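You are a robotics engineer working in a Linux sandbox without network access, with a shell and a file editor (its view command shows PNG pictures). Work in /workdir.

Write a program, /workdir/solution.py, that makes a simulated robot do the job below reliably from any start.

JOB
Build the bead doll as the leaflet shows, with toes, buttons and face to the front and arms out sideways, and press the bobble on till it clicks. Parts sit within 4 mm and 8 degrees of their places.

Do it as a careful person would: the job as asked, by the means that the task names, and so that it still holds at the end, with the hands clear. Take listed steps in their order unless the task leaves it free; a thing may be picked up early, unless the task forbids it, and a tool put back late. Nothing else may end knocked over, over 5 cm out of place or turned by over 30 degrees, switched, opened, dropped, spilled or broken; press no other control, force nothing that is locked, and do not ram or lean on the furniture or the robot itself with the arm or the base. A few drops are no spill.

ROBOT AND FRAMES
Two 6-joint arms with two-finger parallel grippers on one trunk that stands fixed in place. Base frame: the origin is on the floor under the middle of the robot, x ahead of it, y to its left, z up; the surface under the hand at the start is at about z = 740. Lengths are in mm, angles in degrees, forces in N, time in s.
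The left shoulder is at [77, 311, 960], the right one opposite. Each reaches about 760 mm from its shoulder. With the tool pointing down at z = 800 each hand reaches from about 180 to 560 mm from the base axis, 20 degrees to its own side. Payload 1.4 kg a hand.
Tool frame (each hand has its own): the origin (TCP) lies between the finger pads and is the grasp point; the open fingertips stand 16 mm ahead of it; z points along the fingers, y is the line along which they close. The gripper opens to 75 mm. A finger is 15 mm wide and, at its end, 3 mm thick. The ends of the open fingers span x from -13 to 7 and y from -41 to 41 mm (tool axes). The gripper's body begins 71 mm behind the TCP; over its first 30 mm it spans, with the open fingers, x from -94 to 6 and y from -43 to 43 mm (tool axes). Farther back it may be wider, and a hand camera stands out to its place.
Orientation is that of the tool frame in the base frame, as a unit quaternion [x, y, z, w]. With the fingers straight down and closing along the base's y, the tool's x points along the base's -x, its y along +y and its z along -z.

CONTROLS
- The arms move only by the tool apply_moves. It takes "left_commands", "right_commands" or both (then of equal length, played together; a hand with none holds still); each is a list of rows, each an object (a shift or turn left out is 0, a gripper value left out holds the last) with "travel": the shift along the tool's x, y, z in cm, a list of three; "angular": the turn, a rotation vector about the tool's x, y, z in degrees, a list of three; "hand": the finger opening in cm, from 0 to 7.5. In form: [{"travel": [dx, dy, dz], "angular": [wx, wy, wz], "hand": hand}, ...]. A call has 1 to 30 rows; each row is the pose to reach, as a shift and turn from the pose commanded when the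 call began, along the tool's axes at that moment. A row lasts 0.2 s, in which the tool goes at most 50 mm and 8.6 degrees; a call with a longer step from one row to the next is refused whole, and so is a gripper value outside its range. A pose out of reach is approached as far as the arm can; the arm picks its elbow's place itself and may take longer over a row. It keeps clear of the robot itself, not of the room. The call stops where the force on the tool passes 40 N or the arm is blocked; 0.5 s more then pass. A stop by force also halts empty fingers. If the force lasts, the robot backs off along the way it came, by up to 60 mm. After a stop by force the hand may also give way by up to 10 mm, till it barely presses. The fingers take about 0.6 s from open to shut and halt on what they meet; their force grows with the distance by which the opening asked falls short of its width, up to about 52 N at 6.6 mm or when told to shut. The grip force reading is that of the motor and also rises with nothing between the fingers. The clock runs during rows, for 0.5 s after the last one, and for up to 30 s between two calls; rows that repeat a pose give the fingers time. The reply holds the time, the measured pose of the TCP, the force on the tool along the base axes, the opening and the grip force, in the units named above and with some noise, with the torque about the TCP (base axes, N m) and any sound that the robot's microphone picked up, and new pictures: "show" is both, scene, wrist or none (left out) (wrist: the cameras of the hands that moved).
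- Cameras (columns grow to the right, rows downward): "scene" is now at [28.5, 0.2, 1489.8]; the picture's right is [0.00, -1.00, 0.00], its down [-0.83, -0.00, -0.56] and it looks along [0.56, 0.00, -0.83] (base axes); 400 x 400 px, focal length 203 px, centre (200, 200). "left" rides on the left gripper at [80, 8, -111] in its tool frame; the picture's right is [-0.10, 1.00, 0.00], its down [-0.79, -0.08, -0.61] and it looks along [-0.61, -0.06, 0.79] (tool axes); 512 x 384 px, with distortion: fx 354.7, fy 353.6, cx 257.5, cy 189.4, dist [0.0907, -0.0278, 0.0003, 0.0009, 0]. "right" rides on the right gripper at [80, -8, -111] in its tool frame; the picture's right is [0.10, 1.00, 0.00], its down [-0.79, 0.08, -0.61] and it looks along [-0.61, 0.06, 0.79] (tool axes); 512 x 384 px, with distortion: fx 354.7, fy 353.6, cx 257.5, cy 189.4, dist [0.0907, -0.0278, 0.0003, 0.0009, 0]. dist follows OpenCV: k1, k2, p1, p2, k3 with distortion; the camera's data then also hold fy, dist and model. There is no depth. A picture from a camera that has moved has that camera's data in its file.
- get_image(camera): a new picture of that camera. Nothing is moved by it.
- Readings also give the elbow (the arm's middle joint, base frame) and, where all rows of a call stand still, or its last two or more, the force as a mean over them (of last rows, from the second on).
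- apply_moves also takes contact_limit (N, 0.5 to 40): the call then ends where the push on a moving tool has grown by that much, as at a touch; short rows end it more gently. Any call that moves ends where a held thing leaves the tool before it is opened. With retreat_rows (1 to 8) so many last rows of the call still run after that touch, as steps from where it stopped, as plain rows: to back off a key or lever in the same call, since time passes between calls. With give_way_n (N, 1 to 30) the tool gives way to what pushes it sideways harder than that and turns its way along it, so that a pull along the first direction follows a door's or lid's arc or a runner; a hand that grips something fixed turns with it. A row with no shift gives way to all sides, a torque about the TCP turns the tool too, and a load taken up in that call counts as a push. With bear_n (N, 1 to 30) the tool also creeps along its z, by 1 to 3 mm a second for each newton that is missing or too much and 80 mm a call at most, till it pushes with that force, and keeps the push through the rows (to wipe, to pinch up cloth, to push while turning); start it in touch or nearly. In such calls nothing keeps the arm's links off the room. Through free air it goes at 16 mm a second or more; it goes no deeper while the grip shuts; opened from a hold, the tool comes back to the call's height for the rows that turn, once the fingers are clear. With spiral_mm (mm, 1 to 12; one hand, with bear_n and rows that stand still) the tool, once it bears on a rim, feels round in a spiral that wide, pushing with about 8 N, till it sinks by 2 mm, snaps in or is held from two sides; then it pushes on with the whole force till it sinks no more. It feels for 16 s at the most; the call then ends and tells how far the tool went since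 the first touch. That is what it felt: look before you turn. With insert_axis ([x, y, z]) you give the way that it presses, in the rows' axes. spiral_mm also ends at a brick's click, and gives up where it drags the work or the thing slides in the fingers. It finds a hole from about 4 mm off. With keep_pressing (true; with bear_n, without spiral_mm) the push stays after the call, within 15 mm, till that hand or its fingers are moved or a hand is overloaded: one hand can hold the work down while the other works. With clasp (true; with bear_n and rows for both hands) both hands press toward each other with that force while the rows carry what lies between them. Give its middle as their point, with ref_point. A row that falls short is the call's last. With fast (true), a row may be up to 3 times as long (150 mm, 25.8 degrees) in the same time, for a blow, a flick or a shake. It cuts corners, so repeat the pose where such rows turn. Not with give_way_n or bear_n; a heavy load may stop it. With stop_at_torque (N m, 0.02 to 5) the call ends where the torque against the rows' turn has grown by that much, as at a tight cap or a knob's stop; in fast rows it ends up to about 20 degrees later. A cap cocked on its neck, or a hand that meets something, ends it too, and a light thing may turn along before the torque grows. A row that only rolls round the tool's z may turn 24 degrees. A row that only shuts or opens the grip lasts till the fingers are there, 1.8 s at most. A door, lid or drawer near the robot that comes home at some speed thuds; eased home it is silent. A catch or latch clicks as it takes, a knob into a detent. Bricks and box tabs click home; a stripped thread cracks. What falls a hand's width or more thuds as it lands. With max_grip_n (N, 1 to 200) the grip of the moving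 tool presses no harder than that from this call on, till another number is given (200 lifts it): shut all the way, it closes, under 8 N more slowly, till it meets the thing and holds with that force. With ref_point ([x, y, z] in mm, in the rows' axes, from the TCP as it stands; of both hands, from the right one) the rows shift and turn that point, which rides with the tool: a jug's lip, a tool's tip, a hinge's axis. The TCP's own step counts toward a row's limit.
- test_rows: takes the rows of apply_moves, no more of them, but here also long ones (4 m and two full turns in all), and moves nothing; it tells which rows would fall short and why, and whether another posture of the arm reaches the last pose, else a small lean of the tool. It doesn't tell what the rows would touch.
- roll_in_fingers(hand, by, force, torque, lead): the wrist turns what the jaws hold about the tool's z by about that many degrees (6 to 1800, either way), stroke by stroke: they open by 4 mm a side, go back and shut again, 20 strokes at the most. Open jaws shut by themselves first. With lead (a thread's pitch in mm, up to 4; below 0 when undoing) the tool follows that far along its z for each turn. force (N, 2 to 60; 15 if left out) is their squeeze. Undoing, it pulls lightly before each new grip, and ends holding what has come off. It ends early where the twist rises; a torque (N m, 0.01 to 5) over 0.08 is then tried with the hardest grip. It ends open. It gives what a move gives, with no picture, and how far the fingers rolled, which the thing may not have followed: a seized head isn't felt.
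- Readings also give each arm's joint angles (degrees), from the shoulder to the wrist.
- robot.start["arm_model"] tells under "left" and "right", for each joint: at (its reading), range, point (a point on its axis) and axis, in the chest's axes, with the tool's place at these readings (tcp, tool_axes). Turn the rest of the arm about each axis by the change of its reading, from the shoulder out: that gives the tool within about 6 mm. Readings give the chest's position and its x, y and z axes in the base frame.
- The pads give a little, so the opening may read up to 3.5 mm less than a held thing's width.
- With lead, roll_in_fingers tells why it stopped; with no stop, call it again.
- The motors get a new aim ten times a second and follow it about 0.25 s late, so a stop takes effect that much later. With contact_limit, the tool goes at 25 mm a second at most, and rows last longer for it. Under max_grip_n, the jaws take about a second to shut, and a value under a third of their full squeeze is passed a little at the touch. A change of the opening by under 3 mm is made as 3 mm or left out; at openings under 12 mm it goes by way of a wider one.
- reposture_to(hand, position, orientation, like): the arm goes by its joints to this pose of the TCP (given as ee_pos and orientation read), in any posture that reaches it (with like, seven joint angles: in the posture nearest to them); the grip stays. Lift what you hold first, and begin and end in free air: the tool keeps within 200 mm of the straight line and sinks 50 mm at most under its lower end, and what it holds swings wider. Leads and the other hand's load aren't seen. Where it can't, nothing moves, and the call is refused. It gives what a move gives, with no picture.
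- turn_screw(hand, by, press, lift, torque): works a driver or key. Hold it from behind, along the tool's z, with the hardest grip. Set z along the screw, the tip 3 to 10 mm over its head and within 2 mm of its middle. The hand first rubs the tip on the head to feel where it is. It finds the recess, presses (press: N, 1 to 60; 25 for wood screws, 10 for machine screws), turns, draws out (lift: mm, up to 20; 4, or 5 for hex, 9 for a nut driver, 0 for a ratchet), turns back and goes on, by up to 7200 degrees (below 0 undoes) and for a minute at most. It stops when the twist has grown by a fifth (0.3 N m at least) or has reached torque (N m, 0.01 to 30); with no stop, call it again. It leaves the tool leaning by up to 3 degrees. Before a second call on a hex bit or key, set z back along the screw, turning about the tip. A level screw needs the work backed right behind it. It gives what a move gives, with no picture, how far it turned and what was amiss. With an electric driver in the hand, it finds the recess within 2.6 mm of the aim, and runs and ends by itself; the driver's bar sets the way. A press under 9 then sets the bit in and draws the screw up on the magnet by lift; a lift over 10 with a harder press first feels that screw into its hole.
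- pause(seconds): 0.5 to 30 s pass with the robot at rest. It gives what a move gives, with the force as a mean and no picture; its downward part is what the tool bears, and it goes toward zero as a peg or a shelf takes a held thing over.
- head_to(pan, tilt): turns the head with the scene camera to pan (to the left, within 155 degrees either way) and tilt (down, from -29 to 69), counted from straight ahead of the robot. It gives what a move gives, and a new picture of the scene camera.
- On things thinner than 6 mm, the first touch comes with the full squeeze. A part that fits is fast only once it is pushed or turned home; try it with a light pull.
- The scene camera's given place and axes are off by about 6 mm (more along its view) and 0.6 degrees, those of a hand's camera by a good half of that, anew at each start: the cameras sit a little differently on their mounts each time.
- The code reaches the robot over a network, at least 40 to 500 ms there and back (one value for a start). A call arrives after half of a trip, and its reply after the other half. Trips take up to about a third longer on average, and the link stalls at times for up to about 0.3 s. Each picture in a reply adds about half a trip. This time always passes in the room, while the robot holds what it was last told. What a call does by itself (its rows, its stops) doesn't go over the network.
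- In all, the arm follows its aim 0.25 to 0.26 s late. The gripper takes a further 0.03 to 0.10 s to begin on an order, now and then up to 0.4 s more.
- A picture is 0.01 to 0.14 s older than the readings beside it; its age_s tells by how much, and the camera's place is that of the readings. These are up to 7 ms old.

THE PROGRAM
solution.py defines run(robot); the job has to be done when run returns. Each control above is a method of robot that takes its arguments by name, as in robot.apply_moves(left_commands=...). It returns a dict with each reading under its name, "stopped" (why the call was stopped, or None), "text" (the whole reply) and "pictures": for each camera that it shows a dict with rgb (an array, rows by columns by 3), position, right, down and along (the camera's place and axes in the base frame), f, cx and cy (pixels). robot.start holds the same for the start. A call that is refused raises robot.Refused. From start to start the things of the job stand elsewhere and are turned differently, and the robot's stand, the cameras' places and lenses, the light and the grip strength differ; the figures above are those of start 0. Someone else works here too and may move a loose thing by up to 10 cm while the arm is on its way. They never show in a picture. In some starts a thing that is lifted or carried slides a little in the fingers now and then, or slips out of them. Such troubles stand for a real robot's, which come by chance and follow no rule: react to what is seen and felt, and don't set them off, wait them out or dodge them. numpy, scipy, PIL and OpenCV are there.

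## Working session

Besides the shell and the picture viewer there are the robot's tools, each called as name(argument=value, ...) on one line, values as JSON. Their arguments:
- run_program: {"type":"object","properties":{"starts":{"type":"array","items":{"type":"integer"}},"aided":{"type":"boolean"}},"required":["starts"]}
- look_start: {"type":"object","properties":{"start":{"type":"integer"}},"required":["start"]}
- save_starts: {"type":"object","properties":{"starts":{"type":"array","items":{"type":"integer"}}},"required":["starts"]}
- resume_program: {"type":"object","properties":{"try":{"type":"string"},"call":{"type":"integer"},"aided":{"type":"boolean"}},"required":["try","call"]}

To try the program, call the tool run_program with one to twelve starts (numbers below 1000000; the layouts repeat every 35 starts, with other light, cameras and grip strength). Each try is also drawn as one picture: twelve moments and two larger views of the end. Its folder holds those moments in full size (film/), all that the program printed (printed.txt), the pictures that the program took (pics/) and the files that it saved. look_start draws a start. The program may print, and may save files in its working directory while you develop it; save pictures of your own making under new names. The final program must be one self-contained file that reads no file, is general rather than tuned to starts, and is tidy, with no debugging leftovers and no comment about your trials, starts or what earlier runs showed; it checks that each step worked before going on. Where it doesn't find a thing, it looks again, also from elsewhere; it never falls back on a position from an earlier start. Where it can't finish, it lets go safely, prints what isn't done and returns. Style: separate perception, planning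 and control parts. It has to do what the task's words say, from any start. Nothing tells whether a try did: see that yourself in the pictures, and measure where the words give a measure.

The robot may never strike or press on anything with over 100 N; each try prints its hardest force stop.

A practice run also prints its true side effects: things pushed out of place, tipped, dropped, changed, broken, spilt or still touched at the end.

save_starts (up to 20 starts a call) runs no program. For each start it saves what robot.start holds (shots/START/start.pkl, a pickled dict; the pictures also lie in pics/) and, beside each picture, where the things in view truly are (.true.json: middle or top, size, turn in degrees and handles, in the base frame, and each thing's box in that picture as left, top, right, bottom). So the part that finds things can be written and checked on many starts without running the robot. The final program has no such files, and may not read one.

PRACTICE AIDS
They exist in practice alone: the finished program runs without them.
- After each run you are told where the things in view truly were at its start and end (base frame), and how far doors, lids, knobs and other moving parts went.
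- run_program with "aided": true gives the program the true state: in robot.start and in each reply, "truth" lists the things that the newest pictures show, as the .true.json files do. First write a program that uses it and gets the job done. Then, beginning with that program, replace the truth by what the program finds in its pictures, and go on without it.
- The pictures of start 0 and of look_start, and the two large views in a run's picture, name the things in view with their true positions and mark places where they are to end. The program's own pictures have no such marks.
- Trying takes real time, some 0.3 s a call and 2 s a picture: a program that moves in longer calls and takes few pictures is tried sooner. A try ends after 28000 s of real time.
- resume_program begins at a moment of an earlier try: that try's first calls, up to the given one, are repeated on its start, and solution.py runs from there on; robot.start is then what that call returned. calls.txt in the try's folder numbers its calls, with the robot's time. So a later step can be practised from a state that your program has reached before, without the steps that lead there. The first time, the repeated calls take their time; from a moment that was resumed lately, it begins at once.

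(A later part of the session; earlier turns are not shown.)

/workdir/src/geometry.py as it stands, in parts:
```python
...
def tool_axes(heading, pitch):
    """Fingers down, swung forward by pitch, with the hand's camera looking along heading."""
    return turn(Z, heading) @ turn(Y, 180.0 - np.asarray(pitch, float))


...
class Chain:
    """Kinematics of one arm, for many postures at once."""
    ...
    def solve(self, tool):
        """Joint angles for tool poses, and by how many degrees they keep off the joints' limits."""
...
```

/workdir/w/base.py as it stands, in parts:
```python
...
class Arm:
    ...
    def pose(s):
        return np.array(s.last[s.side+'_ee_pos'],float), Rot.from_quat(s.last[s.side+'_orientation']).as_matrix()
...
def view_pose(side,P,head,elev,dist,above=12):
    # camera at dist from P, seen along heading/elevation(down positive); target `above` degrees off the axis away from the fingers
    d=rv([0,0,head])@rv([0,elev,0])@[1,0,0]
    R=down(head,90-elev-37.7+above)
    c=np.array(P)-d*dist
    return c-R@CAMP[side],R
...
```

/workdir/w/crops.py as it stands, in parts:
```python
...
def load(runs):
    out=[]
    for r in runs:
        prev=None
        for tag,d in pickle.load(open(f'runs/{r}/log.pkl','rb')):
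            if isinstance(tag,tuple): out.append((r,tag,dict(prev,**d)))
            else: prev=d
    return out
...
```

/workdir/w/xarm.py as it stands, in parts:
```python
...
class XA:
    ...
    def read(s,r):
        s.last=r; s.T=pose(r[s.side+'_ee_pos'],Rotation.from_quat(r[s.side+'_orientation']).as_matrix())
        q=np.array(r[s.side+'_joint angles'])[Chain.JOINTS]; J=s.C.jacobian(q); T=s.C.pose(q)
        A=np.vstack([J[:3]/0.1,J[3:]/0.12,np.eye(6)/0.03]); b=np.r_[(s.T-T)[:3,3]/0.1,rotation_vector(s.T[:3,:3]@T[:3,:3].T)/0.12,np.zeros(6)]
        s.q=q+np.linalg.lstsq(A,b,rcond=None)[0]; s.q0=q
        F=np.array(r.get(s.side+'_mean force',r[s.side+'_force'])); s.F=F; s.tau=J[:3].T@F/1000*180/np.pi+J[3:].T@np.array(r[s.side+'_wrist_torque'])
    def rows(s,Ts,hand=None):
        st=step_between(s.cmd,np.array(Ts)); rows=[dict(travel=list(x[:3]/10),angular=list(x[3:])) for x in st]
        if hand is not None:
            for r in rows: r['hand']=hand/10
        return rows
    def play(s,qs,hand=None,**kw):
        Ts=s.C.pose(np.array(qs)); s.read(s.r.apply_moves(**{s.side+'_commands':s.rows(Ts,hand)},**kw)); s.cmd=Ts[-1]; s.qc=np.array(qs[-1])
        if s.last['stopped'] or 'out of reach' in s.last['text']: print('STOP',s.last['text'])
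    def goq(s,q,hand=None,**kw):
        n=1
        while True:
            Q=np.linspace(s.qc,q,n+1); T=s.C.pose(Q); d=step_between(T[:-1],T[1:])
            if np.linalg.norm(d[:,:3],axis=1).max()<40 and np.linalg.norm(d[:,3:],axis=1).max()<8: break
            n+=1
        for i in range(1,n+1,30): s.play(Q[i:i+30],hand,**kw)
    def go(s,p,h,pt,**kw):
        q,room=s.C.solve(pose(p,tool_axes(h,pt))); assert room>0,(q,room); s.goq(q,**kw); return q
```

```bash
cd /workdir; python3 - <<'E'
import pickle,numpy as np
np.set_printoptions(precision=2,suppress=True,linewidth=220,formatter={'float':lambda x:'%5.2f'%x})
S=np.array([1,1,-1,-1,1,1])
A,B=[pickle.load(open(f'runs/010_start{s}/log.pkl','rb')) for s in (0,2)]
for i,(a,b) in enumerate(zip(A,B)):
    tag=a[0]
    if tag[0]=='pulse' and (tag[2]<1.0 or i%4 in (1,3)): continue
    if tag[0]=='stair' and tag[1]<5: continue
    if tag[0]=='stair': print(tag[1:],(a[3]-a[2])*S,(b[3]-b[2])*S,'lag',(a[1][-1]-a[3])*S,'tau',a[4]*S)
    else: print(*tag,(a[3]-a[2])*S,(b[3]-b[2])*S)
E
```

```text
pulse 1 1.0 1 [-0.02  0.01  0.01  0.01  0.07  0.01] [ 0.03  0.00 -0.03  0.07 -0.01  0.00]
pulse 1 1.0 -1 [-0.03 -0.00 -0.00 -0.01 -0.08 -0.01] [ 0.01 -0.03 -0.08  0.00 -0.01  0.00]
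pulse 1 1.2 1 [-0.05 -0.00  0.01  0.01 -0.02  0.02] [ 0.00  0.00 -0.00 -0.00  0.00  0.00]
pulse 1 1.2 -1 [-0.04 -0.01 -0.01 -0.00 -0.19 -0.11] [-0.05 -0.01 -0.02 -0.02 -0.11 -0.20]
pulse 1 1.4 1 [ 0.03  0.00  0.02  0.01  0.08  0.10] [-0.02  0.04  0.03 -0.00  0.01  0.20]
pulse 1 1.4 -1 [-0.03  0.02 -0.13 -0.01 -0.28 -0.20] [-0.00 -0.01 -0.01 -0.02  0.00 -0.10]
pulse 1 1.7 1 [ 0.01  0.01  0.01  0.01  0.10  0.10] [ 0.03  0.05  0.04  0.11  0.09  0.10]
pulse 1 1.7 -1 [-0.03 -0.00 -0.19 -0.10 -0.20 -0.20] [-0.08 -0.08 -0.16 -0.14 -0.20 -0.20]
pulse 1 2.0 1 [ 0.01  0.13  0.07  0.19  0.20  0.30] [ 0.11  0.06 -0.00  0.48  0.30  0.40]
pulse 1 2.0 -1 [-0.10  0.00 -0.19 -0.29 -0.41 -0.49] [-0.01 -0.05 -0.23 -0.10 -0.30 -0.50]
pulse 1 2.5 1 [ 0.03  0.51  0.55  0.37  0.49  0.60] [ 0.03  0.42  0.11  0.71  0.43  0.50]
pulse 1 2.5 -1 [-0.01 -0.00 -0.32 -0.62 -0.50 -0.59] [-0.10 -0.04 -0.45 -0.67 -0.40 -0.51]
pulse 2 1.0 1 [ 0.06  0.02  0.01  0.01  0.08  0.09] [-0.01  0.01  0.01  0.01  0.01  0.20]
pulse 2 1.0 -1 [-0.11 -0.04 -0.06  0.02 -0.29 -0.20] [-0.06 -0.00  0.01 -0.09 -0.12 -0.29]
pulse 2 1.2 1 [ 0.02  0.17  0.47  0.01  0.23  0.28] [ 0.13 -0.00  0.00  0.30  0.09  0.30]
pulse 2 1.2 -1 [-0.16 -0.03 -0.65 -0.06 -0.41 -0.40] [ 0.02 -0.02 -0.62 -0.03 -0.11 -0.30]
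pulse 2 1.4 1 [ 0.01  0.01 -0.01  0.40  0.20  0.30] [ 0.17  0.38  0.13  0.42  0.21  0.39]
pulse 2 1.4 -1 [-0.09 -0.07 -0.57 -0.31 -0.50 -0.30] [-0.03 -0.02 -0.36 -0.38 -0.19 -0.39]
pulse 2 1.7 1 [ 0.25  0.66  0.66  0.44  0.78  0.61] [ 0.17  0.49  0.22  0.71  0.41  0.60]
pulse 2 1.7 -1 [-0.34  0.02 -0.28 -0.87 -0.82 -0.69] [-0.15 -0.29 -1.30 -0.34 -0.42 -0.80]
pulse 2 2.0 1 [ 0.13  0.86  0.88  0.77  0.53  0.79] [ 0.44  0.51  0.28  0.99  0.89  0.90]
pulse 2 2.0 -1 [-0.28 -0.37 -1.20 -0.79 -0.81 -0.80] [-0.07 -0.69 -1.30 -0.80 -0.61 -0.60]
pulse 2 2.5 1 [ 0.49  1.31  1.53  0.93  0.90  0.90] [ 0.51  1.05  1.01  1.03  0.80  1.00]
pulse 2 2.5 -1 [-0.56 -0.58 -1.01 -1.40 -1.01 -1.00] [-0.47 -0.75 -0.27 -1.40 -0.91 -0.80]
(5, 1) [-0.01  0.00  0.02  0.03  0.00 -0.00] [ 0.05 -0.00 -0.02  0.08  0.07  0.00] lag [ 0.27  0.56  0.53  0.50  0.50  0.40] tau [ 0.03  0.02 -0.79 -0.71  0.00 -0.03]
(6, 1) [-0.01  0.00  0.01  0.01  0.00 -0.00] [ 0.00  0.00  0.00 -0.00  0.01 -0.00] lag [ 0.34  0.68  0.64  0.62  0.62  0.52] tau [-0.26  0.13 -0.55 -0.43  0.10 -0.07]
(7, 1) [ 0.10 -0.01 -0.03  0.07  0.10  0.09] [-0.01  0.01  0.04 -0.06  0.00  0.00] lag [ 0.30  0.80  0.79  0.66  0.64  0.55] tau [-0.22  0.27 -0.75 -0.56  0.07 -0.06]
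(8, 1) [ 0.06  0.01 -0.00  0.10  0.11 -0.00] [ 0.05  0.00  0.01  0.01 -0.02  0.02] lag [ 0.29  0.92  0.91  0.68  0.65  0.67] tau [-0.62  0.33 -0.82 -0.59  0.26 -0.09]
(9, 1) [ 0.00 -0.00  0.01  0.01 -0.00  0.00] [-0.03 -0.04 -0.03  0.25  0.02  0.09] lag [ 0.35  1.04  1.02  0.79  0.77  0.79] tau [-0.46  0.22 -0.63 -0.46  0.19 -0.09]
(10, 1) [ 0.01  0.04  0.05 -0.03 -0.00  0.00] [ 0.03  0.03  0.04  0.07  0.02 -0.00] lag [ 0.40  1.12  1.09  0.94  0.89  0.90] tau [ 0.09  0.56 -0.78 -0.43 -0.05 -0.04]
(11, 1) [ 0.12  0.14  0.16  0.02  0.30  0.50] [ 0.02  0.13  0.01  0.02 -0.01  0.00] lag [ 0.35  1.11  1.05  1.04  0.71  0.52] tau [-0.04  0.14 -1.02 -0.83  0.01 -0.02]
(12, 1) [ 0.02  0.08  0.11 -0.00  0.09  0.11] [ 0.24  0.47  0.16 -0.06  0.38  0.10] lag [ 0.38  1.15  1.06  1.16  0.75  0.54] tau [ 0.27  0.50 -1.31 -0.89 -0.06 -0.06]
(13, 1) [ 0.10  0.08  0.14  0.30  0.30  0.00] [ 0.09 -0.01  0.02  0.51  0.31  0.40] lag [ 0.34  1.18  1.03  0.98  0.57  0.66] tau [-0.21  0.40 -0.91 -0.62  0.07 -0.04]
(14, 1) [ 0.14  0.04  0.04  0.10  0.12  0.10] [ 0.01  0.00 -0.01  0.09 -0.00  0.00] lag [ 0.26  1.26  1.12  1.00  0.57  0.68] tau [-0.14  0.25 -0.97 -0.74  0.04 -0.09]
(15, 1) [ 0.04  0.22  0.31  0.02 -0.01  0.00] [-0.00  0.18  0.07 -0.03  0.00 -0.00] lag [ 0.29  1.16  0.93  1.11  0.70  0.80] tau [-0.16  0.46 -1.27 -0.89 -0.01 -0.02]
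(16, 1) [ 0.01  0.34  0.47 -0.01  0.10  0.09] [ 0.02  0.29  0.74 -0.07 -0.00  0.10] lag [ 0.33  0.95  0.58  1.23  0.72  0.82] tau [ 0.02  0.20 -0.68 -0.52 -0.04 -0.04]
(17, 1) [ 0.01  0.02  0.02  0.02  0.10  0.00] [ 0.01  0.06  0.03  0.07 -0.01  0.00] lag [ 0.38  1.05  0.68  1.33  0.75  0.94] tau [ 0.53  0.44 -1.23 -0.88 -0.21  0.01]
(18, 1) [ 0.15  0.04  0.02 -0.01  0.32  0.50] [ 0.10  0.01 -0.02  0.67  0.30  0.51] lag [ 0.29  1.13  0.78  1.46  0.55  0.56] tau [ 0.01  0.55 -1.01 -0.65  0.05 -0.07]
(19, 1) [ 0.05  0.20  0.28 -0.01  0.08  0.10] [ 0.06  0.00  0.00  0.10  0.11  0.10] lag [ 0.30  1.04  0.62  1.60  0.59  0.58] tau [-0.20  0.53 -1.22 -0.83  0.05 -0.07]
(20, 1) [-0.02  0.05 -0.01  0.81  0.01 -0.00] [ 0.04  0.06  0.04 -0.07 -0.01 -0.00] lag [ 0.37  1.11  0.75  0.90  0.70  0.71] tau [-0.68  0.07 -0.38 -0.31  0.25 -0.09]
(5, -1) [-0.00 -0.04 -0.06  0.02  0.00 -0.00] [-0.01 -0.04 -0.03  0.00  0.00 -0.00] lag [-0.16 -0.50 -0.53 -0.77 -0.51 -0.49] tau [-0.23 -0.48  0.80  0.49  0.08  0.05]
(6, -1) [-0.10  0.03 -0.00 -0.38 -0.10 -0.09] [ 0.03 -0.03 -0.05  0.03 -0.01 -0.00] lag [-0.12 -0.65 -0.65 -0.51 -0.53 -0.52] tau [ 0.45 -0.32  0.54  0.34 -0.15  0.05]
(7, -1) [ 0.01 -0.00 -0.01 -0.01 -0.00  0.00] [-0.07 -0.02 -0.00 -0.11 -0.01 -0.19] lag [-0.19 -0.76 -0.76 -0.62 -0.65 -0.65] tau [-0.16 -0.16  0.52  0.40  0.07 -0.01]
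(8, -1) [-0.07 -0.03 -0.01 -0.08 -0.11 -0.19] [-0.04 -0.01 -0.04 -0.04 -0.08 -0.21] lag [-0.18 -0.85 -0.87 -0.67 -0.66 -0.57] tau [ 0.19 -0.25  0.94  0.72 -0.05  0.08]
(9, -1) [-0.00 -0.01 -0.01 -0.11 -0.20 -0.11] [ 0.01 -0.01 -0.17  0.02 -0.01  0.00] lag [-0.23 -0.96 -0.98 -0.67 -0.58 -0.58] tau [ 0.22 -0.17  0.77  0.62 -0.07  0.07]
(10, -1) [-0.02 -0.01 -0.20 -0.01  0.00 -0.00] [ 0.01 -0.02 -0.28  0.01  0.01  0.00] lag [-0.27 -1.07 -0.90 -0.79 -0.70 -0.70] tau [ 0.08  0.21  0.41  0.45 -0.04  0.03]
(11, -1) [ 0.00  0.01 -0.19  0.01 -0.00 -0.10] [-0.05  0.02 -0.19 -0.09 -0.32 -0.30] lag [-0.34 -1.19 -0.83 -0.91 -0.82 -0.72] tau [ 0.54 -0.05  0.79  0.66 -0.16  0.06]
(12, -1) [-0.05 -0.03 -0.12 -0.43 -0.32 -0.29] [-0.01 -0.18 -0.29  0.01 -0.10 -0.09] lag [-0.35 -1.28 -0.83 -0.61 -0.63 -0.55] tau [ 0.09 -0.08  0.31  0.27 -0.02  0.04]
(13, -1) [-0.02  0.01  0.02 -0.18 -0.09 -0.10] [-0.12 -0.00 -0.02 -0.02 -0.19 -0.01] lag [-0.39 -1.41 -0.97 -0.55 -0.66 -0.57] tau [ 0.00 -0.19  0.76  0.59  0.03  0.02]
(14, -1) [-0.04 -0.09 -0.47  0.03  0.01 -0.00] [-0.02 -0.07  0.01 -0.48 -0.08 -0.00] lag [-0.41 -1.44 -0.62 -0.70 -0.79 -0.69] tau [-0.19 -0.52  1.23  0.85  0.11  0.00]
(15, -1) [-0.08 -0.12 -0.04 -0.04 -0.21 -0.10] [ 0.00 -0.40 -0.35  0.06 -0.00  0.00] lag [-0.39 -1.45 -0.70 -0.78 -0.70 -0.70] tau [ 0.10 -0.07  0.78  0.66 -0.02  0.03]
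(16, -1) [-0.15 -0.02  0.01 -0.20 -0.18 -0.00] [-0.16  0.00  0.01 -0.09 -0.42 -0.59] lag [-0.29 -1.54 -0.83 -0.69 -0.64 -0.82] tau [ 0.36 -0.39  0.77  0.49 -0.13  0.03]
(17, -1) [-0.02 -0.20 -0.07  0.02 -0.03 -0.09] [-0.02 -0.03 -0.10 -0.21  0.02 -0.00] lag [-0.34 -1.46 -0.88 -0.84 -0.73 -0.85] tau [ 0.25 -0.24  1.10  0.86 -0.08  0.06]
(18, -1) [ 0.00 -0.01  0.01 -0.39  0.00 -0.41] [-0.08 -0.10 -0.12 -0.02 -0.21  0.00] lag [-0.40 -1.57 -1.01 -0.57 -0.85 -0.57] tau [ 0.35 -0.18  0.73  0.56 -0.13  0.05]
(19, -1) [-0.10 -0.04 -0.05 -0.01 -0.30 -0.00] [-0.00 -0.08 -0.15 -0.04 -0.00 -0.10] lag [-0.36 -1.65 -1.09 -0.67 -0.67 -0.68] tau [ 0.52 -0.52  1.05  0.66 -0.21  0.11]
(20, -1) [-0.02 -0.31 -0.20 -0.01  0.00 -0.00] [-0.02 -0.03 -0.02 -0.23  0.02 -0.01] lag [-0.40 -1.47 -1.00 -0.78 -0.79 -0.80] tau [-0.02 -0.10  1.05  0.86  0.03  0.00]
ramp 3 1 1 [ 0.52  1.07  1.31  0.59  1.00  1.01] [ 0.28  0.63  0.22  1.43  0.70  0.90]
ramp 3 1 -1 [-0.53 -0.34 -1.12 -0.98 -1.09 -1.20] [-0.56 -0.62 -1.46 -0.76 -1.02 -1.19]
ramp 3 1 -1 [-0.46 -0.49 -1.35 -0.81 -0.92 -1.00] [-0.54 -0.69 -1.60 -0.60 -1.08 -1.21]
ramp 3 1 1 [ 0.56  0.77  0.88  0.62  1.01  1.00] [ 0.52  1.10  0.95  0.84  1.00  1.09]
ramp 3 2 1 [ 0.93  1.90  2.22  1.21  1.79  1.80] [ 0.99  1.85  1.84  1.67  1.81  1.81]
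ramp 3 2 -1 [-0.97 -1.25 -1.86 -2.03 -1.82 -1.99] [-1.01 -1.56 -2.18 -1.61 -1.80 -1.90]
ramp 3 2 -1 [-1.07 -1.44 -2.17 -1.89 -1.77 -1.82] [-1.06 -1.37 -1.91 -1.89 -1.72 -1.99]
ramp 3 2 1 [ 0.98  1.57  1.51  1.80  1.81  1.90] [ 0.90  1.62  1.49  2.00  1.80  1.90]
ramp 3 4 1 [ 1.92  3.43  3.55  3.47  3.59  3.60] [ 1.97  3.28  3.13  3.82  3.51  3.70]
ramp 3 4 -1 [-1.96 -3.42 -4.06 -3.48 -3.61 -3.69] [-2.06 -3.52 -4.10 -3.41 -3.71 -3.70]
ramp 3 4 -1 [-2.21 -3.21 -3.70 -3.70 -3.70 -3.80] [-2.12 -3.42 -4.19 -3.21 -3.60 -3.80]
ramp 3 4 1 [ 1.80  3.69  3.91  3.41  3.51  3.50] [ 1.88  3.58  3.31  3.99  3.62  3.69]
ramp 8 1 1 [ 0.52  0.87  0.92  0.90  1.19  1.20] [ 0.54  1.04  0.96  1.09  1.08  1.01]
ramp 8 1 -1 [-0.43 -0.56 -1.23 -1.10 -1.19 -1.20] [-0.62 -0.63 -1.66 -0.78 -1.19 -1.11]
ramp 8 1 -1 [-0.67 -0.47 -1.27 -1.06 -1.21 -1.50] [-0.49 -0.57 -1.39 -0.98 -1.01 -1.28]
ramp 8 1 1 [ 0.46  1.03  1.13  1.26  1.01  1.20] [ 0.38  0.89  0.78  1.18  0.92  1.19]
ramp 8 2 1 [ 0.92  1.66  1.82  1.99  1.89  2.00] [ 0.97  2.07  2.01  2.19  2.01  1.99]
ramp 8 2 -1 [-1.01 -1.23 -1.94 -2.16 -2.09 -2.20] [-1.14 -1.71 -2.48 -1.68 -1.93 -2.29]
ramp 8 2 -1 [-0.93 -1.28 -1.94 -2.22 -1.99 -2.21] [-1.05 -1.56 -2.33 -1.90 -1.98 -2.21]
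ramp 8 2 1 [ 0.99  1.86  1.95  1.93  2.00  2.10] [ 1.14  1.90  1.82  2.32  2.28  2.11]
ramp 8 4 1 [ 2.00  3.73  3.77  3.89  3.90  4.00] [ 1.90  3.69  3.63  4.02  3.80  3.90]
ramp 8 4 -1 [-2.05 -3.42 -4.23 -3.83 -3.91 -3.80] [-2.05 -3.50 -4.42 -3.52 -3.78 -4.01]
ramp 8 4 -1 [-1.93 -3.40 -3.95 -4.06 -3.89 -3.70] [-2.00 -3.80 -4.43 -3.63 -3.90 -4.20]
ramp 8 4 1 [ 2.01  3.80  3.85  3.86  4.00  4.00] [ 1.72  3.89  3.71  4.21  3.69  3.70]
```

```bash
cd /workdir; for r in 002_start1 004_start0 005_start33; do echo $r; ls runs/$r/pics/*.png | xargs -n1 basename | tr '\n' ' '; echo; done; cat runs/004_start0/solution.py | head -50
```

```text
002_start1
000_left.png 000_right.png 000_scene.png 
004_start0
000_left.png 000_right.png 000_scene.png 001_right.png 002_right.png 003_right.png 004_right.png 005_right.png 007_right.png 008_right.png 009_right.png 010_right.png 011_right.png 
005_start33
000_left.png 000_right.png 000_scene.png 003_left.png 005_left.png 006_left.png 007_left.png 008_left.png 010_left.png 011_left.png 012_left.png 013_left.png 015_left.png 016_left.png 017_left.png 
import sys, os
print(os.getcwd(), os.listdir('.'))
sys.path.insert(0,'/workdir/w')
from base import *
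def run(robot):
    print([m for m in dir(robot) if not m.startswith('_')])
    L=Arm(robot,'left'); R=Arm(robot,'right')
    print(robot.start['truth'] if 'truth' in robot.start else None)
    # leaflet of start 0: about (760,-30), facing -x
    for (x,y,z) in [(520,-110,1000),(560,-60,1020),(600,-10,1040),(600,-110,1040),(600,-170,1040),(600,-170,960),(600,-110,960),(600,-10,960),(600,50,960),(600,50,1040)]:
        r=R.go([x,y,z],down(0,35),hand=75,show='wrist')
    print(r['text'])
    print(r.keys())
```

```bash
cd /workdir; cat > solution.py <<'E'
import sys; sys.path.insert(0,'/workdir/w')
from xarm import *
import base as B
def run(robot):
    A=XA(robot,'right'); L=XA(robot,'left'); log=[]
    def pic(cam,tag):
        r=robot.get_image(camera=cam); log.append((tag,cam,r['pictures'][cam],{s.side:(s.T.copy(),s.q.copy(),s.last[s.side+'_width']) for s in (A,L)}))
    def calm(): 
        r=robot.pause(seconds=1.5); A.read(r); L.read(r)
    L.go([250,420,1010],0,15)
    A.go([300,-250,1000],0,20)
    # body probing
    out=[]
    for heading,pitch,y in [(0,0,-60),(180,0,-60),(90,0,-60),(90,40,0),(120,30,0),(0,0,-300),(90,0,-300),(0,-20,-150)]:
        for z in (750,790,830,870,910,950):
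            xs=np.arange(330,30,-10); T=[pose([x,y,z],tool_axes(heading if heading!=180 else 150,pitch)) for x in xs]
            t=robot.test_rows(right_commands=A.rows(T))['text']; out.append((heading,pitch,y,z,t))
    pickle.dump(out,open('body.pkl','wb'))
    A.go([380,-60,900],20,15)
    for w in (75,60,45,30,15,6,0,75):
        A.play([A.qc]*6,hand=w); calm(); pic('right',('own',w))
    # the left camera looks at the right hand
    P=np.array([400,-30,940.])
    for hd,pt in [(0,0),(60,0),(120,0),(-60,0),(60,60),(0,50)]:
        A.go(P,hd,pt)
        for h,el,dist,tz in [(-65,10,300,50),(-65,0,200,0)]:
            p,R=B.view_pose('left',P+[0,0,tz],h,el,dist+(60 if hd>30 else 0),14); q,room=L.C.solve(pose(p,R))
            if room<0: print('no',hd,pt,h,el,q); continue
            L.goq(q); calm(); pic('left',('other',hd,pt,dist))
        p,R=B.view_pose('left',P+[0,0,50],-65,10,400,14); L.goq(L.C.solve(pose(p,R))[0])
    pickle.dump(log,open('log.pkl','wb'))
E
python3 - <<'E'
import sys; sys.path.insert(0,'/workdir/w')
from xarm import *
import base as B
st=pickle.load(open('/workdir/shots/0/start.pkl','rb')); C=Chain(st,'left'); D=Chain(st,'right'); P=np.array([400,-30,940.])
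for h,el,dist,tz in [(-65,10,300,50),(-65,0,200,0),(-65,10,400,50),(-65,10,360,50)]:
    p,R=B.view_pose('left',P+[0,0,tz],h,el,dist,14); print(p,C.solve(pose(p,R)))
for hd,pt in [(0,0),(60,0),(120,0),(-60,0),(60,60),(0,50)]: print(D.solve(pose(P,tool_axes(hd,pt))))
E
```

```text
[ 325.68  110.46 1047.06] (array([ 21.64, -20.46, 120.03,  32.95,  55.18, -27.65]), array(53.18))
[364.77  26.62 968.64] (array([ 31.42,  -4.48, 134.89, -12.62,  59.59, -14.94]), array(40.11))
[ 284.06  199.71 1064.43] (array([ -0.99, -28.67, 117.59,  59.68,  40.55, -51.22]), array(28.32))
[ 300.7   164.01 1057.48] (array([  9.64, -27.19, 120.06,  46.67,  46.82, -38.76]), array(41.33))
(array([35.14, 49.94, 42.35, 87.71, 90.01, 35.13]), array(0.29))
(array([ 40.42,  52.8 ,  37.09,  90.11,  90.  , -19.59]), array(-2.11))
(array([ 44.11,  40.41,  59.02,  80.58,  90.01, -75.9 ]), array(7.42))
(array([32.67, 36.69, 65.16, 78.15, 90.01, 92.66]), array(9.85))
(array([ 30.52,   4.52, 127.95,  -8.91,  64.77, -15.79]), array(47.05))
(array([ 48.29,  12.35, 109.78,  19.46, 124.88,  35.79]), array(53.12))
```

```bash
cd /workdir; sed -i 's/P=np.array(\[400,-30,940.\])/P=np.array([360,-40,930.])/; s/\[(0,0),(60,0),(120,0),(-60,0),(60,60),(0,50)\]/[(20,0),(65,0),(115,0),(-65,0),(20,50)]/' solution.py; python3 - <<'E'
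import sys; sys.path.insert(0,'/workdir/w')
from xarm import *
import base as B
st=pickle.load(open('/workdir/shots/0/start.pkl','rb')); C=Chain(st,'left'); D=Chain(st,'right'); P=np.array([360,-40,930.])
for hd,pt in [(20,0),(65,0),(115,0),(-65,0),(20,50)]: print(D.solve(pose(P,tool_axes(hd,pt))))
E
sed -i 's/(-65,0,200,0)/(-65,0,220,0)/' solution.py
```

```text
(array([38.89, 38.97, 63.69, 77.34, 90.  , 18.88]), array(10.66))
(array([ 43.29,  38.73,  64.09,  77.18,  90.  , -21.72]), array(10.82))
(array([ 46.84,  31.84,  75.14,  73.02,  90.01, -68.18]), array(14.98))
(array([34.67, 26.16, 83.71, 70.13, 90.01, 99.66]), array(17.87))
(array([ 47.58,   0.5 , 127.28,   5.65, 110.77,  18.55]), array(47.72))
```

run_program(starts=[0])

```text
start 0: the program ran to its end; ended at 98 s after 115 calls; force stops 0; side effects: none; picture: runs/011_start0/film.png
truly, at the start (base frame, mm): doll plinth middle [508.0, 14.0, 783.0], turned -86.0 degrees; doll shoe middle [478.0, 336.0, 747.0], turned -161.0 degrees; striped doll stocking middle [338.0, -204.0, 758.0], turned -163.0 degrees; doll shoe middle [487.0, 186.0, 747.0], turned -176.0 degrees; doll skirt middle [419.0, 223.0, 827.0], turned -131.0 degrees; doll flounce middle [461.0, -139.0, 747.0], turned 150.0 degrees; doll sash middle [525.0, 303.0, 744.0], turned 126.0 degrees; doll bodice middle [314.0, 17.0, 758.0], turned 44.0 degrees; doll arm middle [580.0, -97.0, 780.0], turned -130.0 degrees; doll arm middle [623.0, -46.0, 780.0], turned 50.0 degrees; doll ruff middle [371.0, 103.0, 744.0], turned 137.0 degrees; doll head middle [450.0, 138.0, 756.0], turned 136.0 degrees; doll wig middle [569.0, 135.0, 757.0], turned -118.0 degrees; doll hat middle [553.0, -197.0, 748.0], turned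 -103.0 degrees; hat bobble middle [409.0, -55.0, 749.0], turned -104.0 degrees; pink kit box right lid wing middle [624.0, 427.0, 741.0], turned to 0.0 degrees (shut 90.0, open 0.0)
truly, at the end (base frame, mm): doll plinth middle [508.0, 14.0, 783.0], turned -86.0 degrees; doll shoe middle [478.0, 336.0, 747.0], turned -161.0 degrees; doll shoe middle [487.0, 186.0, 747.0], turned -176.0 degrees; striped doll stocking middle [674.0, 189.0, 758.0], turned -117.0 degrees; doll skirt middle [419.0, 223.0, 827.0], turned -131.0 degrees; doll sash middle [525.0, 303.0, 744.0], turned 126.0 degrees; doll bodice middle [314.0, 17.0, 758.0], turned 44.0 degrees; doll arm middle [580.0, -97.0, 780.0], turned -130.0 degrees; doll arm middle [623.0, -46.0, 780.0], turned 50.0 degrees; doll ruff middle [371.0, 103.0, 744.0], turned 137.0 degrees; doll head middle [450.0, 138.0, 756.0], turned 136.0 degrees; doll wig middle [569.0, 135.0, 757.0], turned -118.0 degrees; doll hat middle [553.0, -197.0, 748.0], turned -103.0 degrees; arm rest middle [602.0, -71.0, 773.0], turned -130.0 degrees
truly, parts that move: pink kit box right lid wing turns from 90 (shut) to 0 (open) degrees: 0 at the start, 0 to 0 on the way, 0 at the end
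```

```bash
cd /workdir; python3 - <<'E'
import pickle,re,numpy as np
from PIL import Image
for h,p,y,z,t in pickle.load(open('runs/011_start0/body.pkl','rb')):
    m=re.search(r'row (\d+): ([^;]*); short by ([\d.]+) mm and ([\d.]+)',t)
    print(h,p,y,z,(340-10*int(m[1]),m[2][-12:],m[3],m[4]) if m else t[:30],end=' | ' if z<950 else '\n')
L=pickle.load(open('runs/011_start0/log.pkl','rb'))
ims=[l[2]['rgb'][::-1,::-1] for l in L if l[0][0]=='other']
print(len(ims))
Image.fromarray(np.vstack([np.hstack(ims[i:i+3]) for i in (1,4,7)])).save('w/a.png')
ims=[l[2]['rgb'][::-1,::-1] for l in L if l[0][0]=='own']
print([l[3]['right'][2] for l in L if l[0][0]=='own'])
Image.fromarray(np.vstack([np.hstack([ims[i] for i in r]) for r in ((0,2),(4,6))])).save('w/b.png')
E
```

```text
0 0 -60 750 (250, "robot's body", '4.0', '0.0') | 0 0 -60 790 (160, "robot's body", '11.0', '0.0') | 0 0 -60 830 (160, "robot's body", '11.0', '0.0') | 0 0 -60 870 (160, "robot's body", '12.0', '0.0') | 0 0 -60 910 every row is in reach | 0 0 -60 950 every row is in reach
180 0 -60 750 (270, "robot's body", '7.0', '0.0') | 180 0 -60 790 (270, "robot's body", '7.0', '0.0') | 180 0 -60 830 (220, "robot's body", '9.0', '0.0') | 180 0 -60 870 (180, "robot's body", '11.0', '0.0') | 180 0 -60 910 (60, "robot's body", '4.0', '0.0') | 180 0 -60 950 (60, "robot's body", '4.0', '0.0')
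90 0 -60 750 (220, "robot's body", '8.0', '0.0') | 90 0 -60 790 (220, "robot's body", '8.0', '0.0') | 90 0 -60 830 (210, "robot's body", '6.0', '0.0') | 90 0 -60 870 (200, "robot's body", '5.0', '0.0') | 90 0 -60 910 (40, "robot's body", '8.0', '0.0') | 90 0 -60 950 (40, "robot's body", '8.0', '0.0')
90 40 0 750 (220, "robot's body", '8.0', '0.0') | 90 40 0 790 (220, "robot's body", '8.0', '0.0') | 90 40 0 830 (210, "robot's body", '11.0', '0.0') | 90 40 0 870 (200, "robot's body", '5.0', '0.0') | 90 40 0 910 (40, "robot's body", '8.0', '0.0') | 90 40 0 950 (40, "robot's body", '8.0', '0.0')
120 30 0 750 (240, "robot's body", '5.0', '0.0') | 120 30 0 790 (220, "robot's body", '11.0', '0.0') | 120 30 0 830 (210, "robot's body", '4.0', '0.0') | 120 30 0 870 (200, "robot's body", '4.0', '0.0') | 120 30 0 910 (50, "robot's body", '12.0', '0.0') | 120 30 0 950 (50, "robot's body", '12.0', '0.0')
0 0 -300 750 (250, "robot's body", '3.0', '0.0') | 0 0 -300 790 (200, "robot's body", '6.0', '0.0') | 0 0 -300 830 (220, "robot's body", '9.0', '0.0') | 0 0 -300 870 (220, "robot's body", '3.0', '0.0') | 0 0 -300 910 (200, "robot's body", '4.0', '0.0') | 0 0 -300 950 (150, "robot's body", '11.0', '0.0')
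90 0 -300 750 (220, "robot's body", '8.0', '0.0') | 90 0 -300 790 (220, "robot's body", '8.0', '0.0') | 90 0 -300 830 (210, "robot's body", '6.0', '0.0') | 90 0 -300 870 (200, "robot's body", '5.0', '0.0') | 90 0 -300 910 (180, "robot's body", '9.0', '0.0') | 90 0 -300 950 (170, "robot's body", '5.0', '0.0')
0 -20 -150 750 (150, "robot's body", '7.0', '0.0') | 0 -20 -150 790 (160, "robot's body", '10.0', '0.0') | 0 -20 -150 830 (170, "robot's body", '6.0', '0.0') | 0 -20 -150 870 (170, "robot's body", '5.0', '0.0') | 0 -20 -150 910 every row is in reach | 0 -20 -150 950 (330, 'he shoulder)', '8.0', '3.0')
10
[75.0, 59.9, 45.1, 30.0, 15.1, 5.9, 0.0, 75.0]
```

View /workdir/w/a.png

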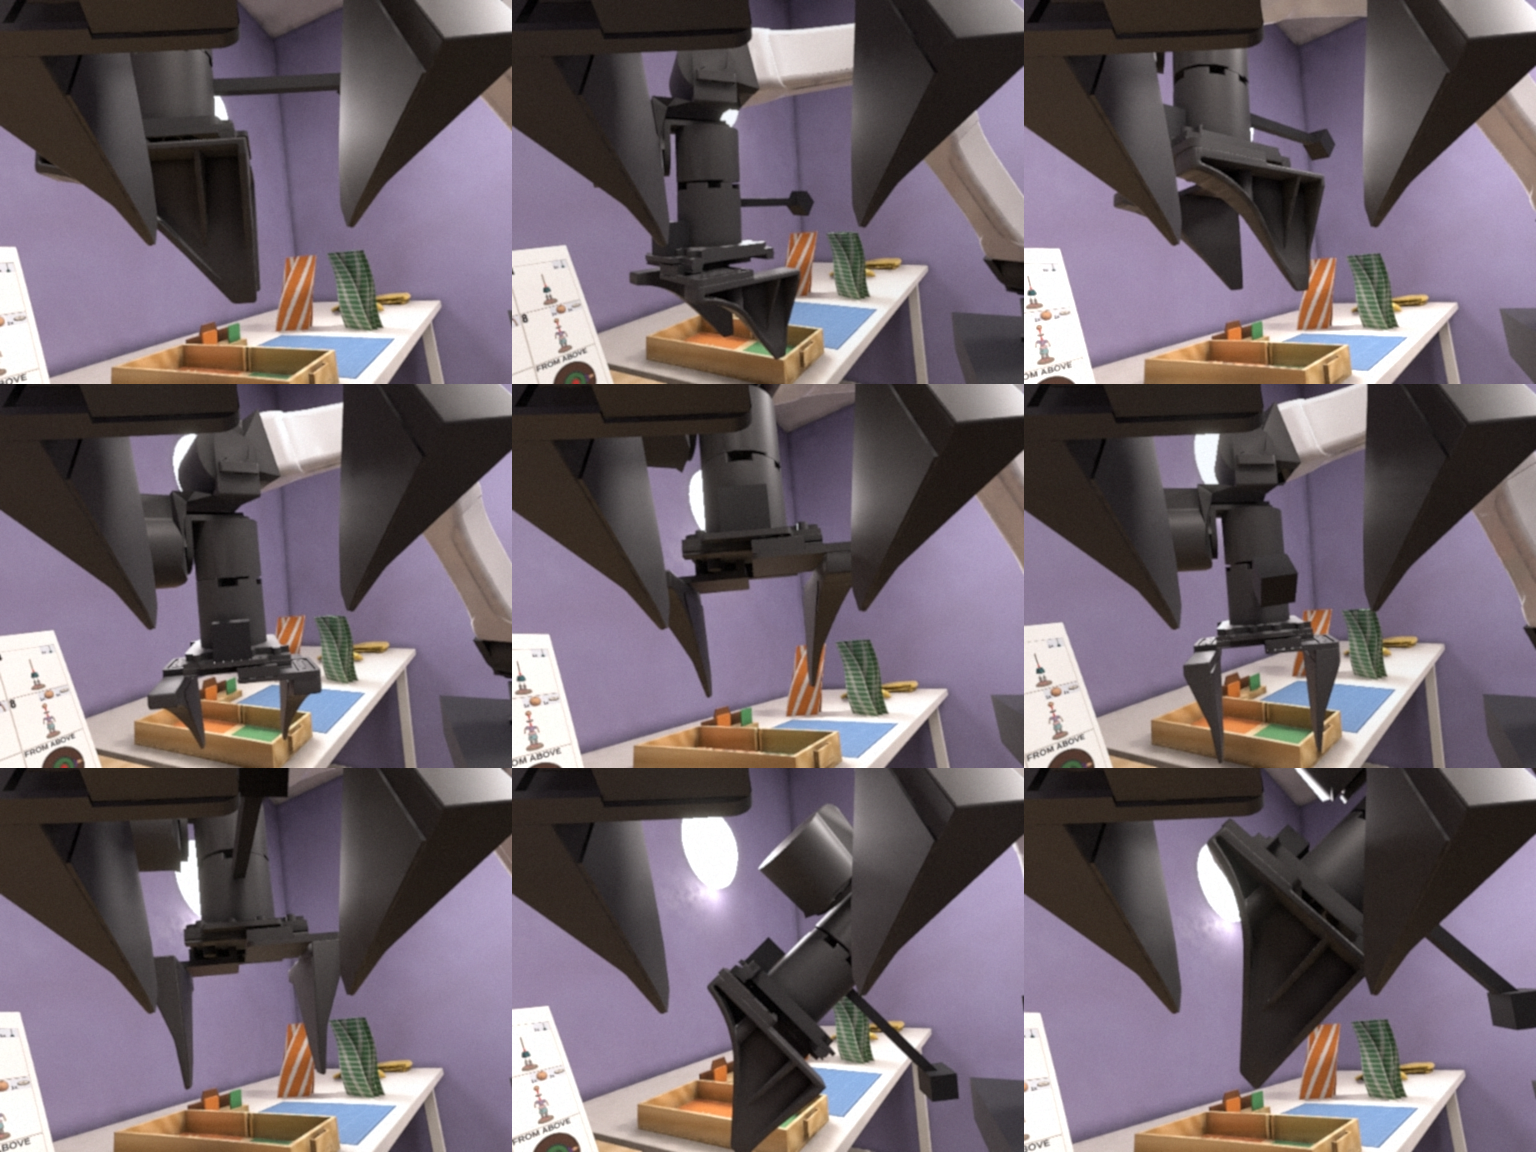

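View /workdir/w/b.png

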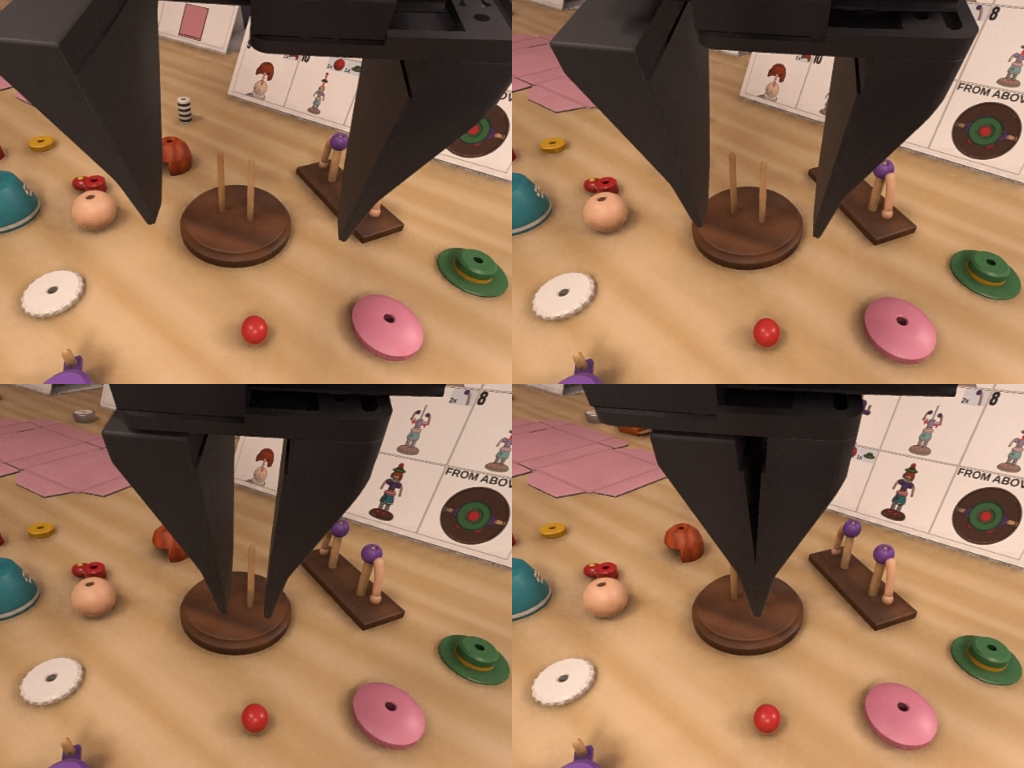

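```bash
cd /workdir; cat > w/truth.py <<'E'
import json,glob,numpy as np
def things(s):
    L=[]
    for f in sorted(glob.glob(f'/workdir/shots/{s}/pics/*.true.json')):
        for t in json.load(open(f))['things']:
            if not any(a['name']==t['name'] and a.get('centre')==t.get('centre') for a in L): L.append(t)
    return L
E
python3 - <<'E'
import sys; sys.path.insert(0,'w')
from truth import *
names=set()
for s in range(35):
    L=things(s); names|={t['name'] for t in L}
    lf=[t for t in L if 'leaflet' in t['name']]; P=[t for t in L if t['name'].startswith(('doll','strip','hat','arm r'))]
    pl=[t for t in P if 'plinth' in t['name']][0]; c=np.array(pl['centre'][:2])
    line=f"{s} n={len(P)} rL {np.linalg.norm(c-[60,300]):.0f} rR {np.linalg.norm(c-[60,-300]):.0f} yaw {pl['yaw']:.0f}"
    for l in lf[:1]:
        a=np.radians(l['yaw']); R=np.array([[np.cos(a),-np.sin(a)],[np.sin(a),np.cos(a)]])
        loc=lambda t:((np.array(t['centre'][:2])-l['centre'][:2])@R+[0,96]).round()
        far=sorted(P,key=lambda t:-loc(t)[1])[:3]; A=np.array([loc(t) for t in P])
        line+=f" | leaf {l['centre'][:2]} {l['yaw']} pl {loc(pl)} x {A[:,0].min()} {A[:,0].max()} y {A[:,1].min()} "+' '.join(f"{t['name'][-5:]}{loc(t)[1]:.0f}" for t in far)
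    print(line)
print(names)
E
```

```text
0 n=15 rL 532 rR 547 yaw -86
1 n=16 rL 519 rR 554 yaw -101
2 n=16 rL 373 rR 545 yaw -52
3 n=16 rL 507 rR 593 yaw -100
4 n=16 rL 505 rR 589 yaw -54
5 n=16 rL 566 rR 522 yaw -57
6 n=16 rL 439 rR 586 yaw -54
7 n=16 rL 439 rR 586 yaw -54
8 n=16 rL 513 rR 573 yaw -44
9 n=16 rL 487 rR 518 yaw -56
10 n=16 rL 487 rR 518 yaw -54
11 n=16 rL 540 rR 532 yaw -98
12 n=16 rL 397 rR 544 yaw -68
13 n=16 rL 465 rR 544 yaw -49
14 n=16 rL 518 rR 550 yaw -102
15 n=16 rL 405 rR 553 yaw -83
16 n=14 rL 394 rR 553 yaw -54 | leaf [679.0, 319.0] -54.0 pl [  -0. -233.] x -256.0 229.0 y -431.0 l wig-83 l arm-113  rest-113
17 n=16 rL 493 rR 597 yaw -107
18 n=16 rL 427 rR 558 yaw -60
19 n=16 rL 487 rR 518 yaw -54
20 n=16 rL 480 rR 518 yaw -68
21 n=16 rL 442 rR 541 yaw -62
22 n=16 rL 463 rR 534 yaw -72
23 n=16 rL 480 rR 473 yaw 165
24 n=16 rL 461 rR 549 yaw -49
25 n=15 rL 518 rR 619 yaw -60
26 n=16 rL 461 rR 551 yaw -54
27 n=16 rL 461 rR 551 yaw -54
28 n=16 rL 475 rR 573 yaw -39
29 n=16 rL 521 rR 514 yaw -75
30 n=16 rL 504 rR 524 yaw -79
31 n=16 rL 458 rR 548 yaw -55
32 n=16 rL 409 rR 604 yaw -53
33 n=14 rL 327 rR 564 yaw -54 | leaf [629.0, 369.0] -54.0 pl [  -0. -233.] x -259.0 186.0 y -440.0 l arm-93  rest-102 l hat-134
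34 n=14 rL 476 rR 558 yaw -90
{'pink kit box lid flap', 'arm rest', 'doll shoe', 'doll bodice', 'hat bobble', 'doll wig', 'fabric box', 'doll skirt', 'doll hat', 'doll head', 'doll flounce', 'bead doll leaflet', 'doll sash', 'doll ruff', 'doll arm', 'striped doll stocking', 'pink kit box right lid wing', 'doll plinth'}
```

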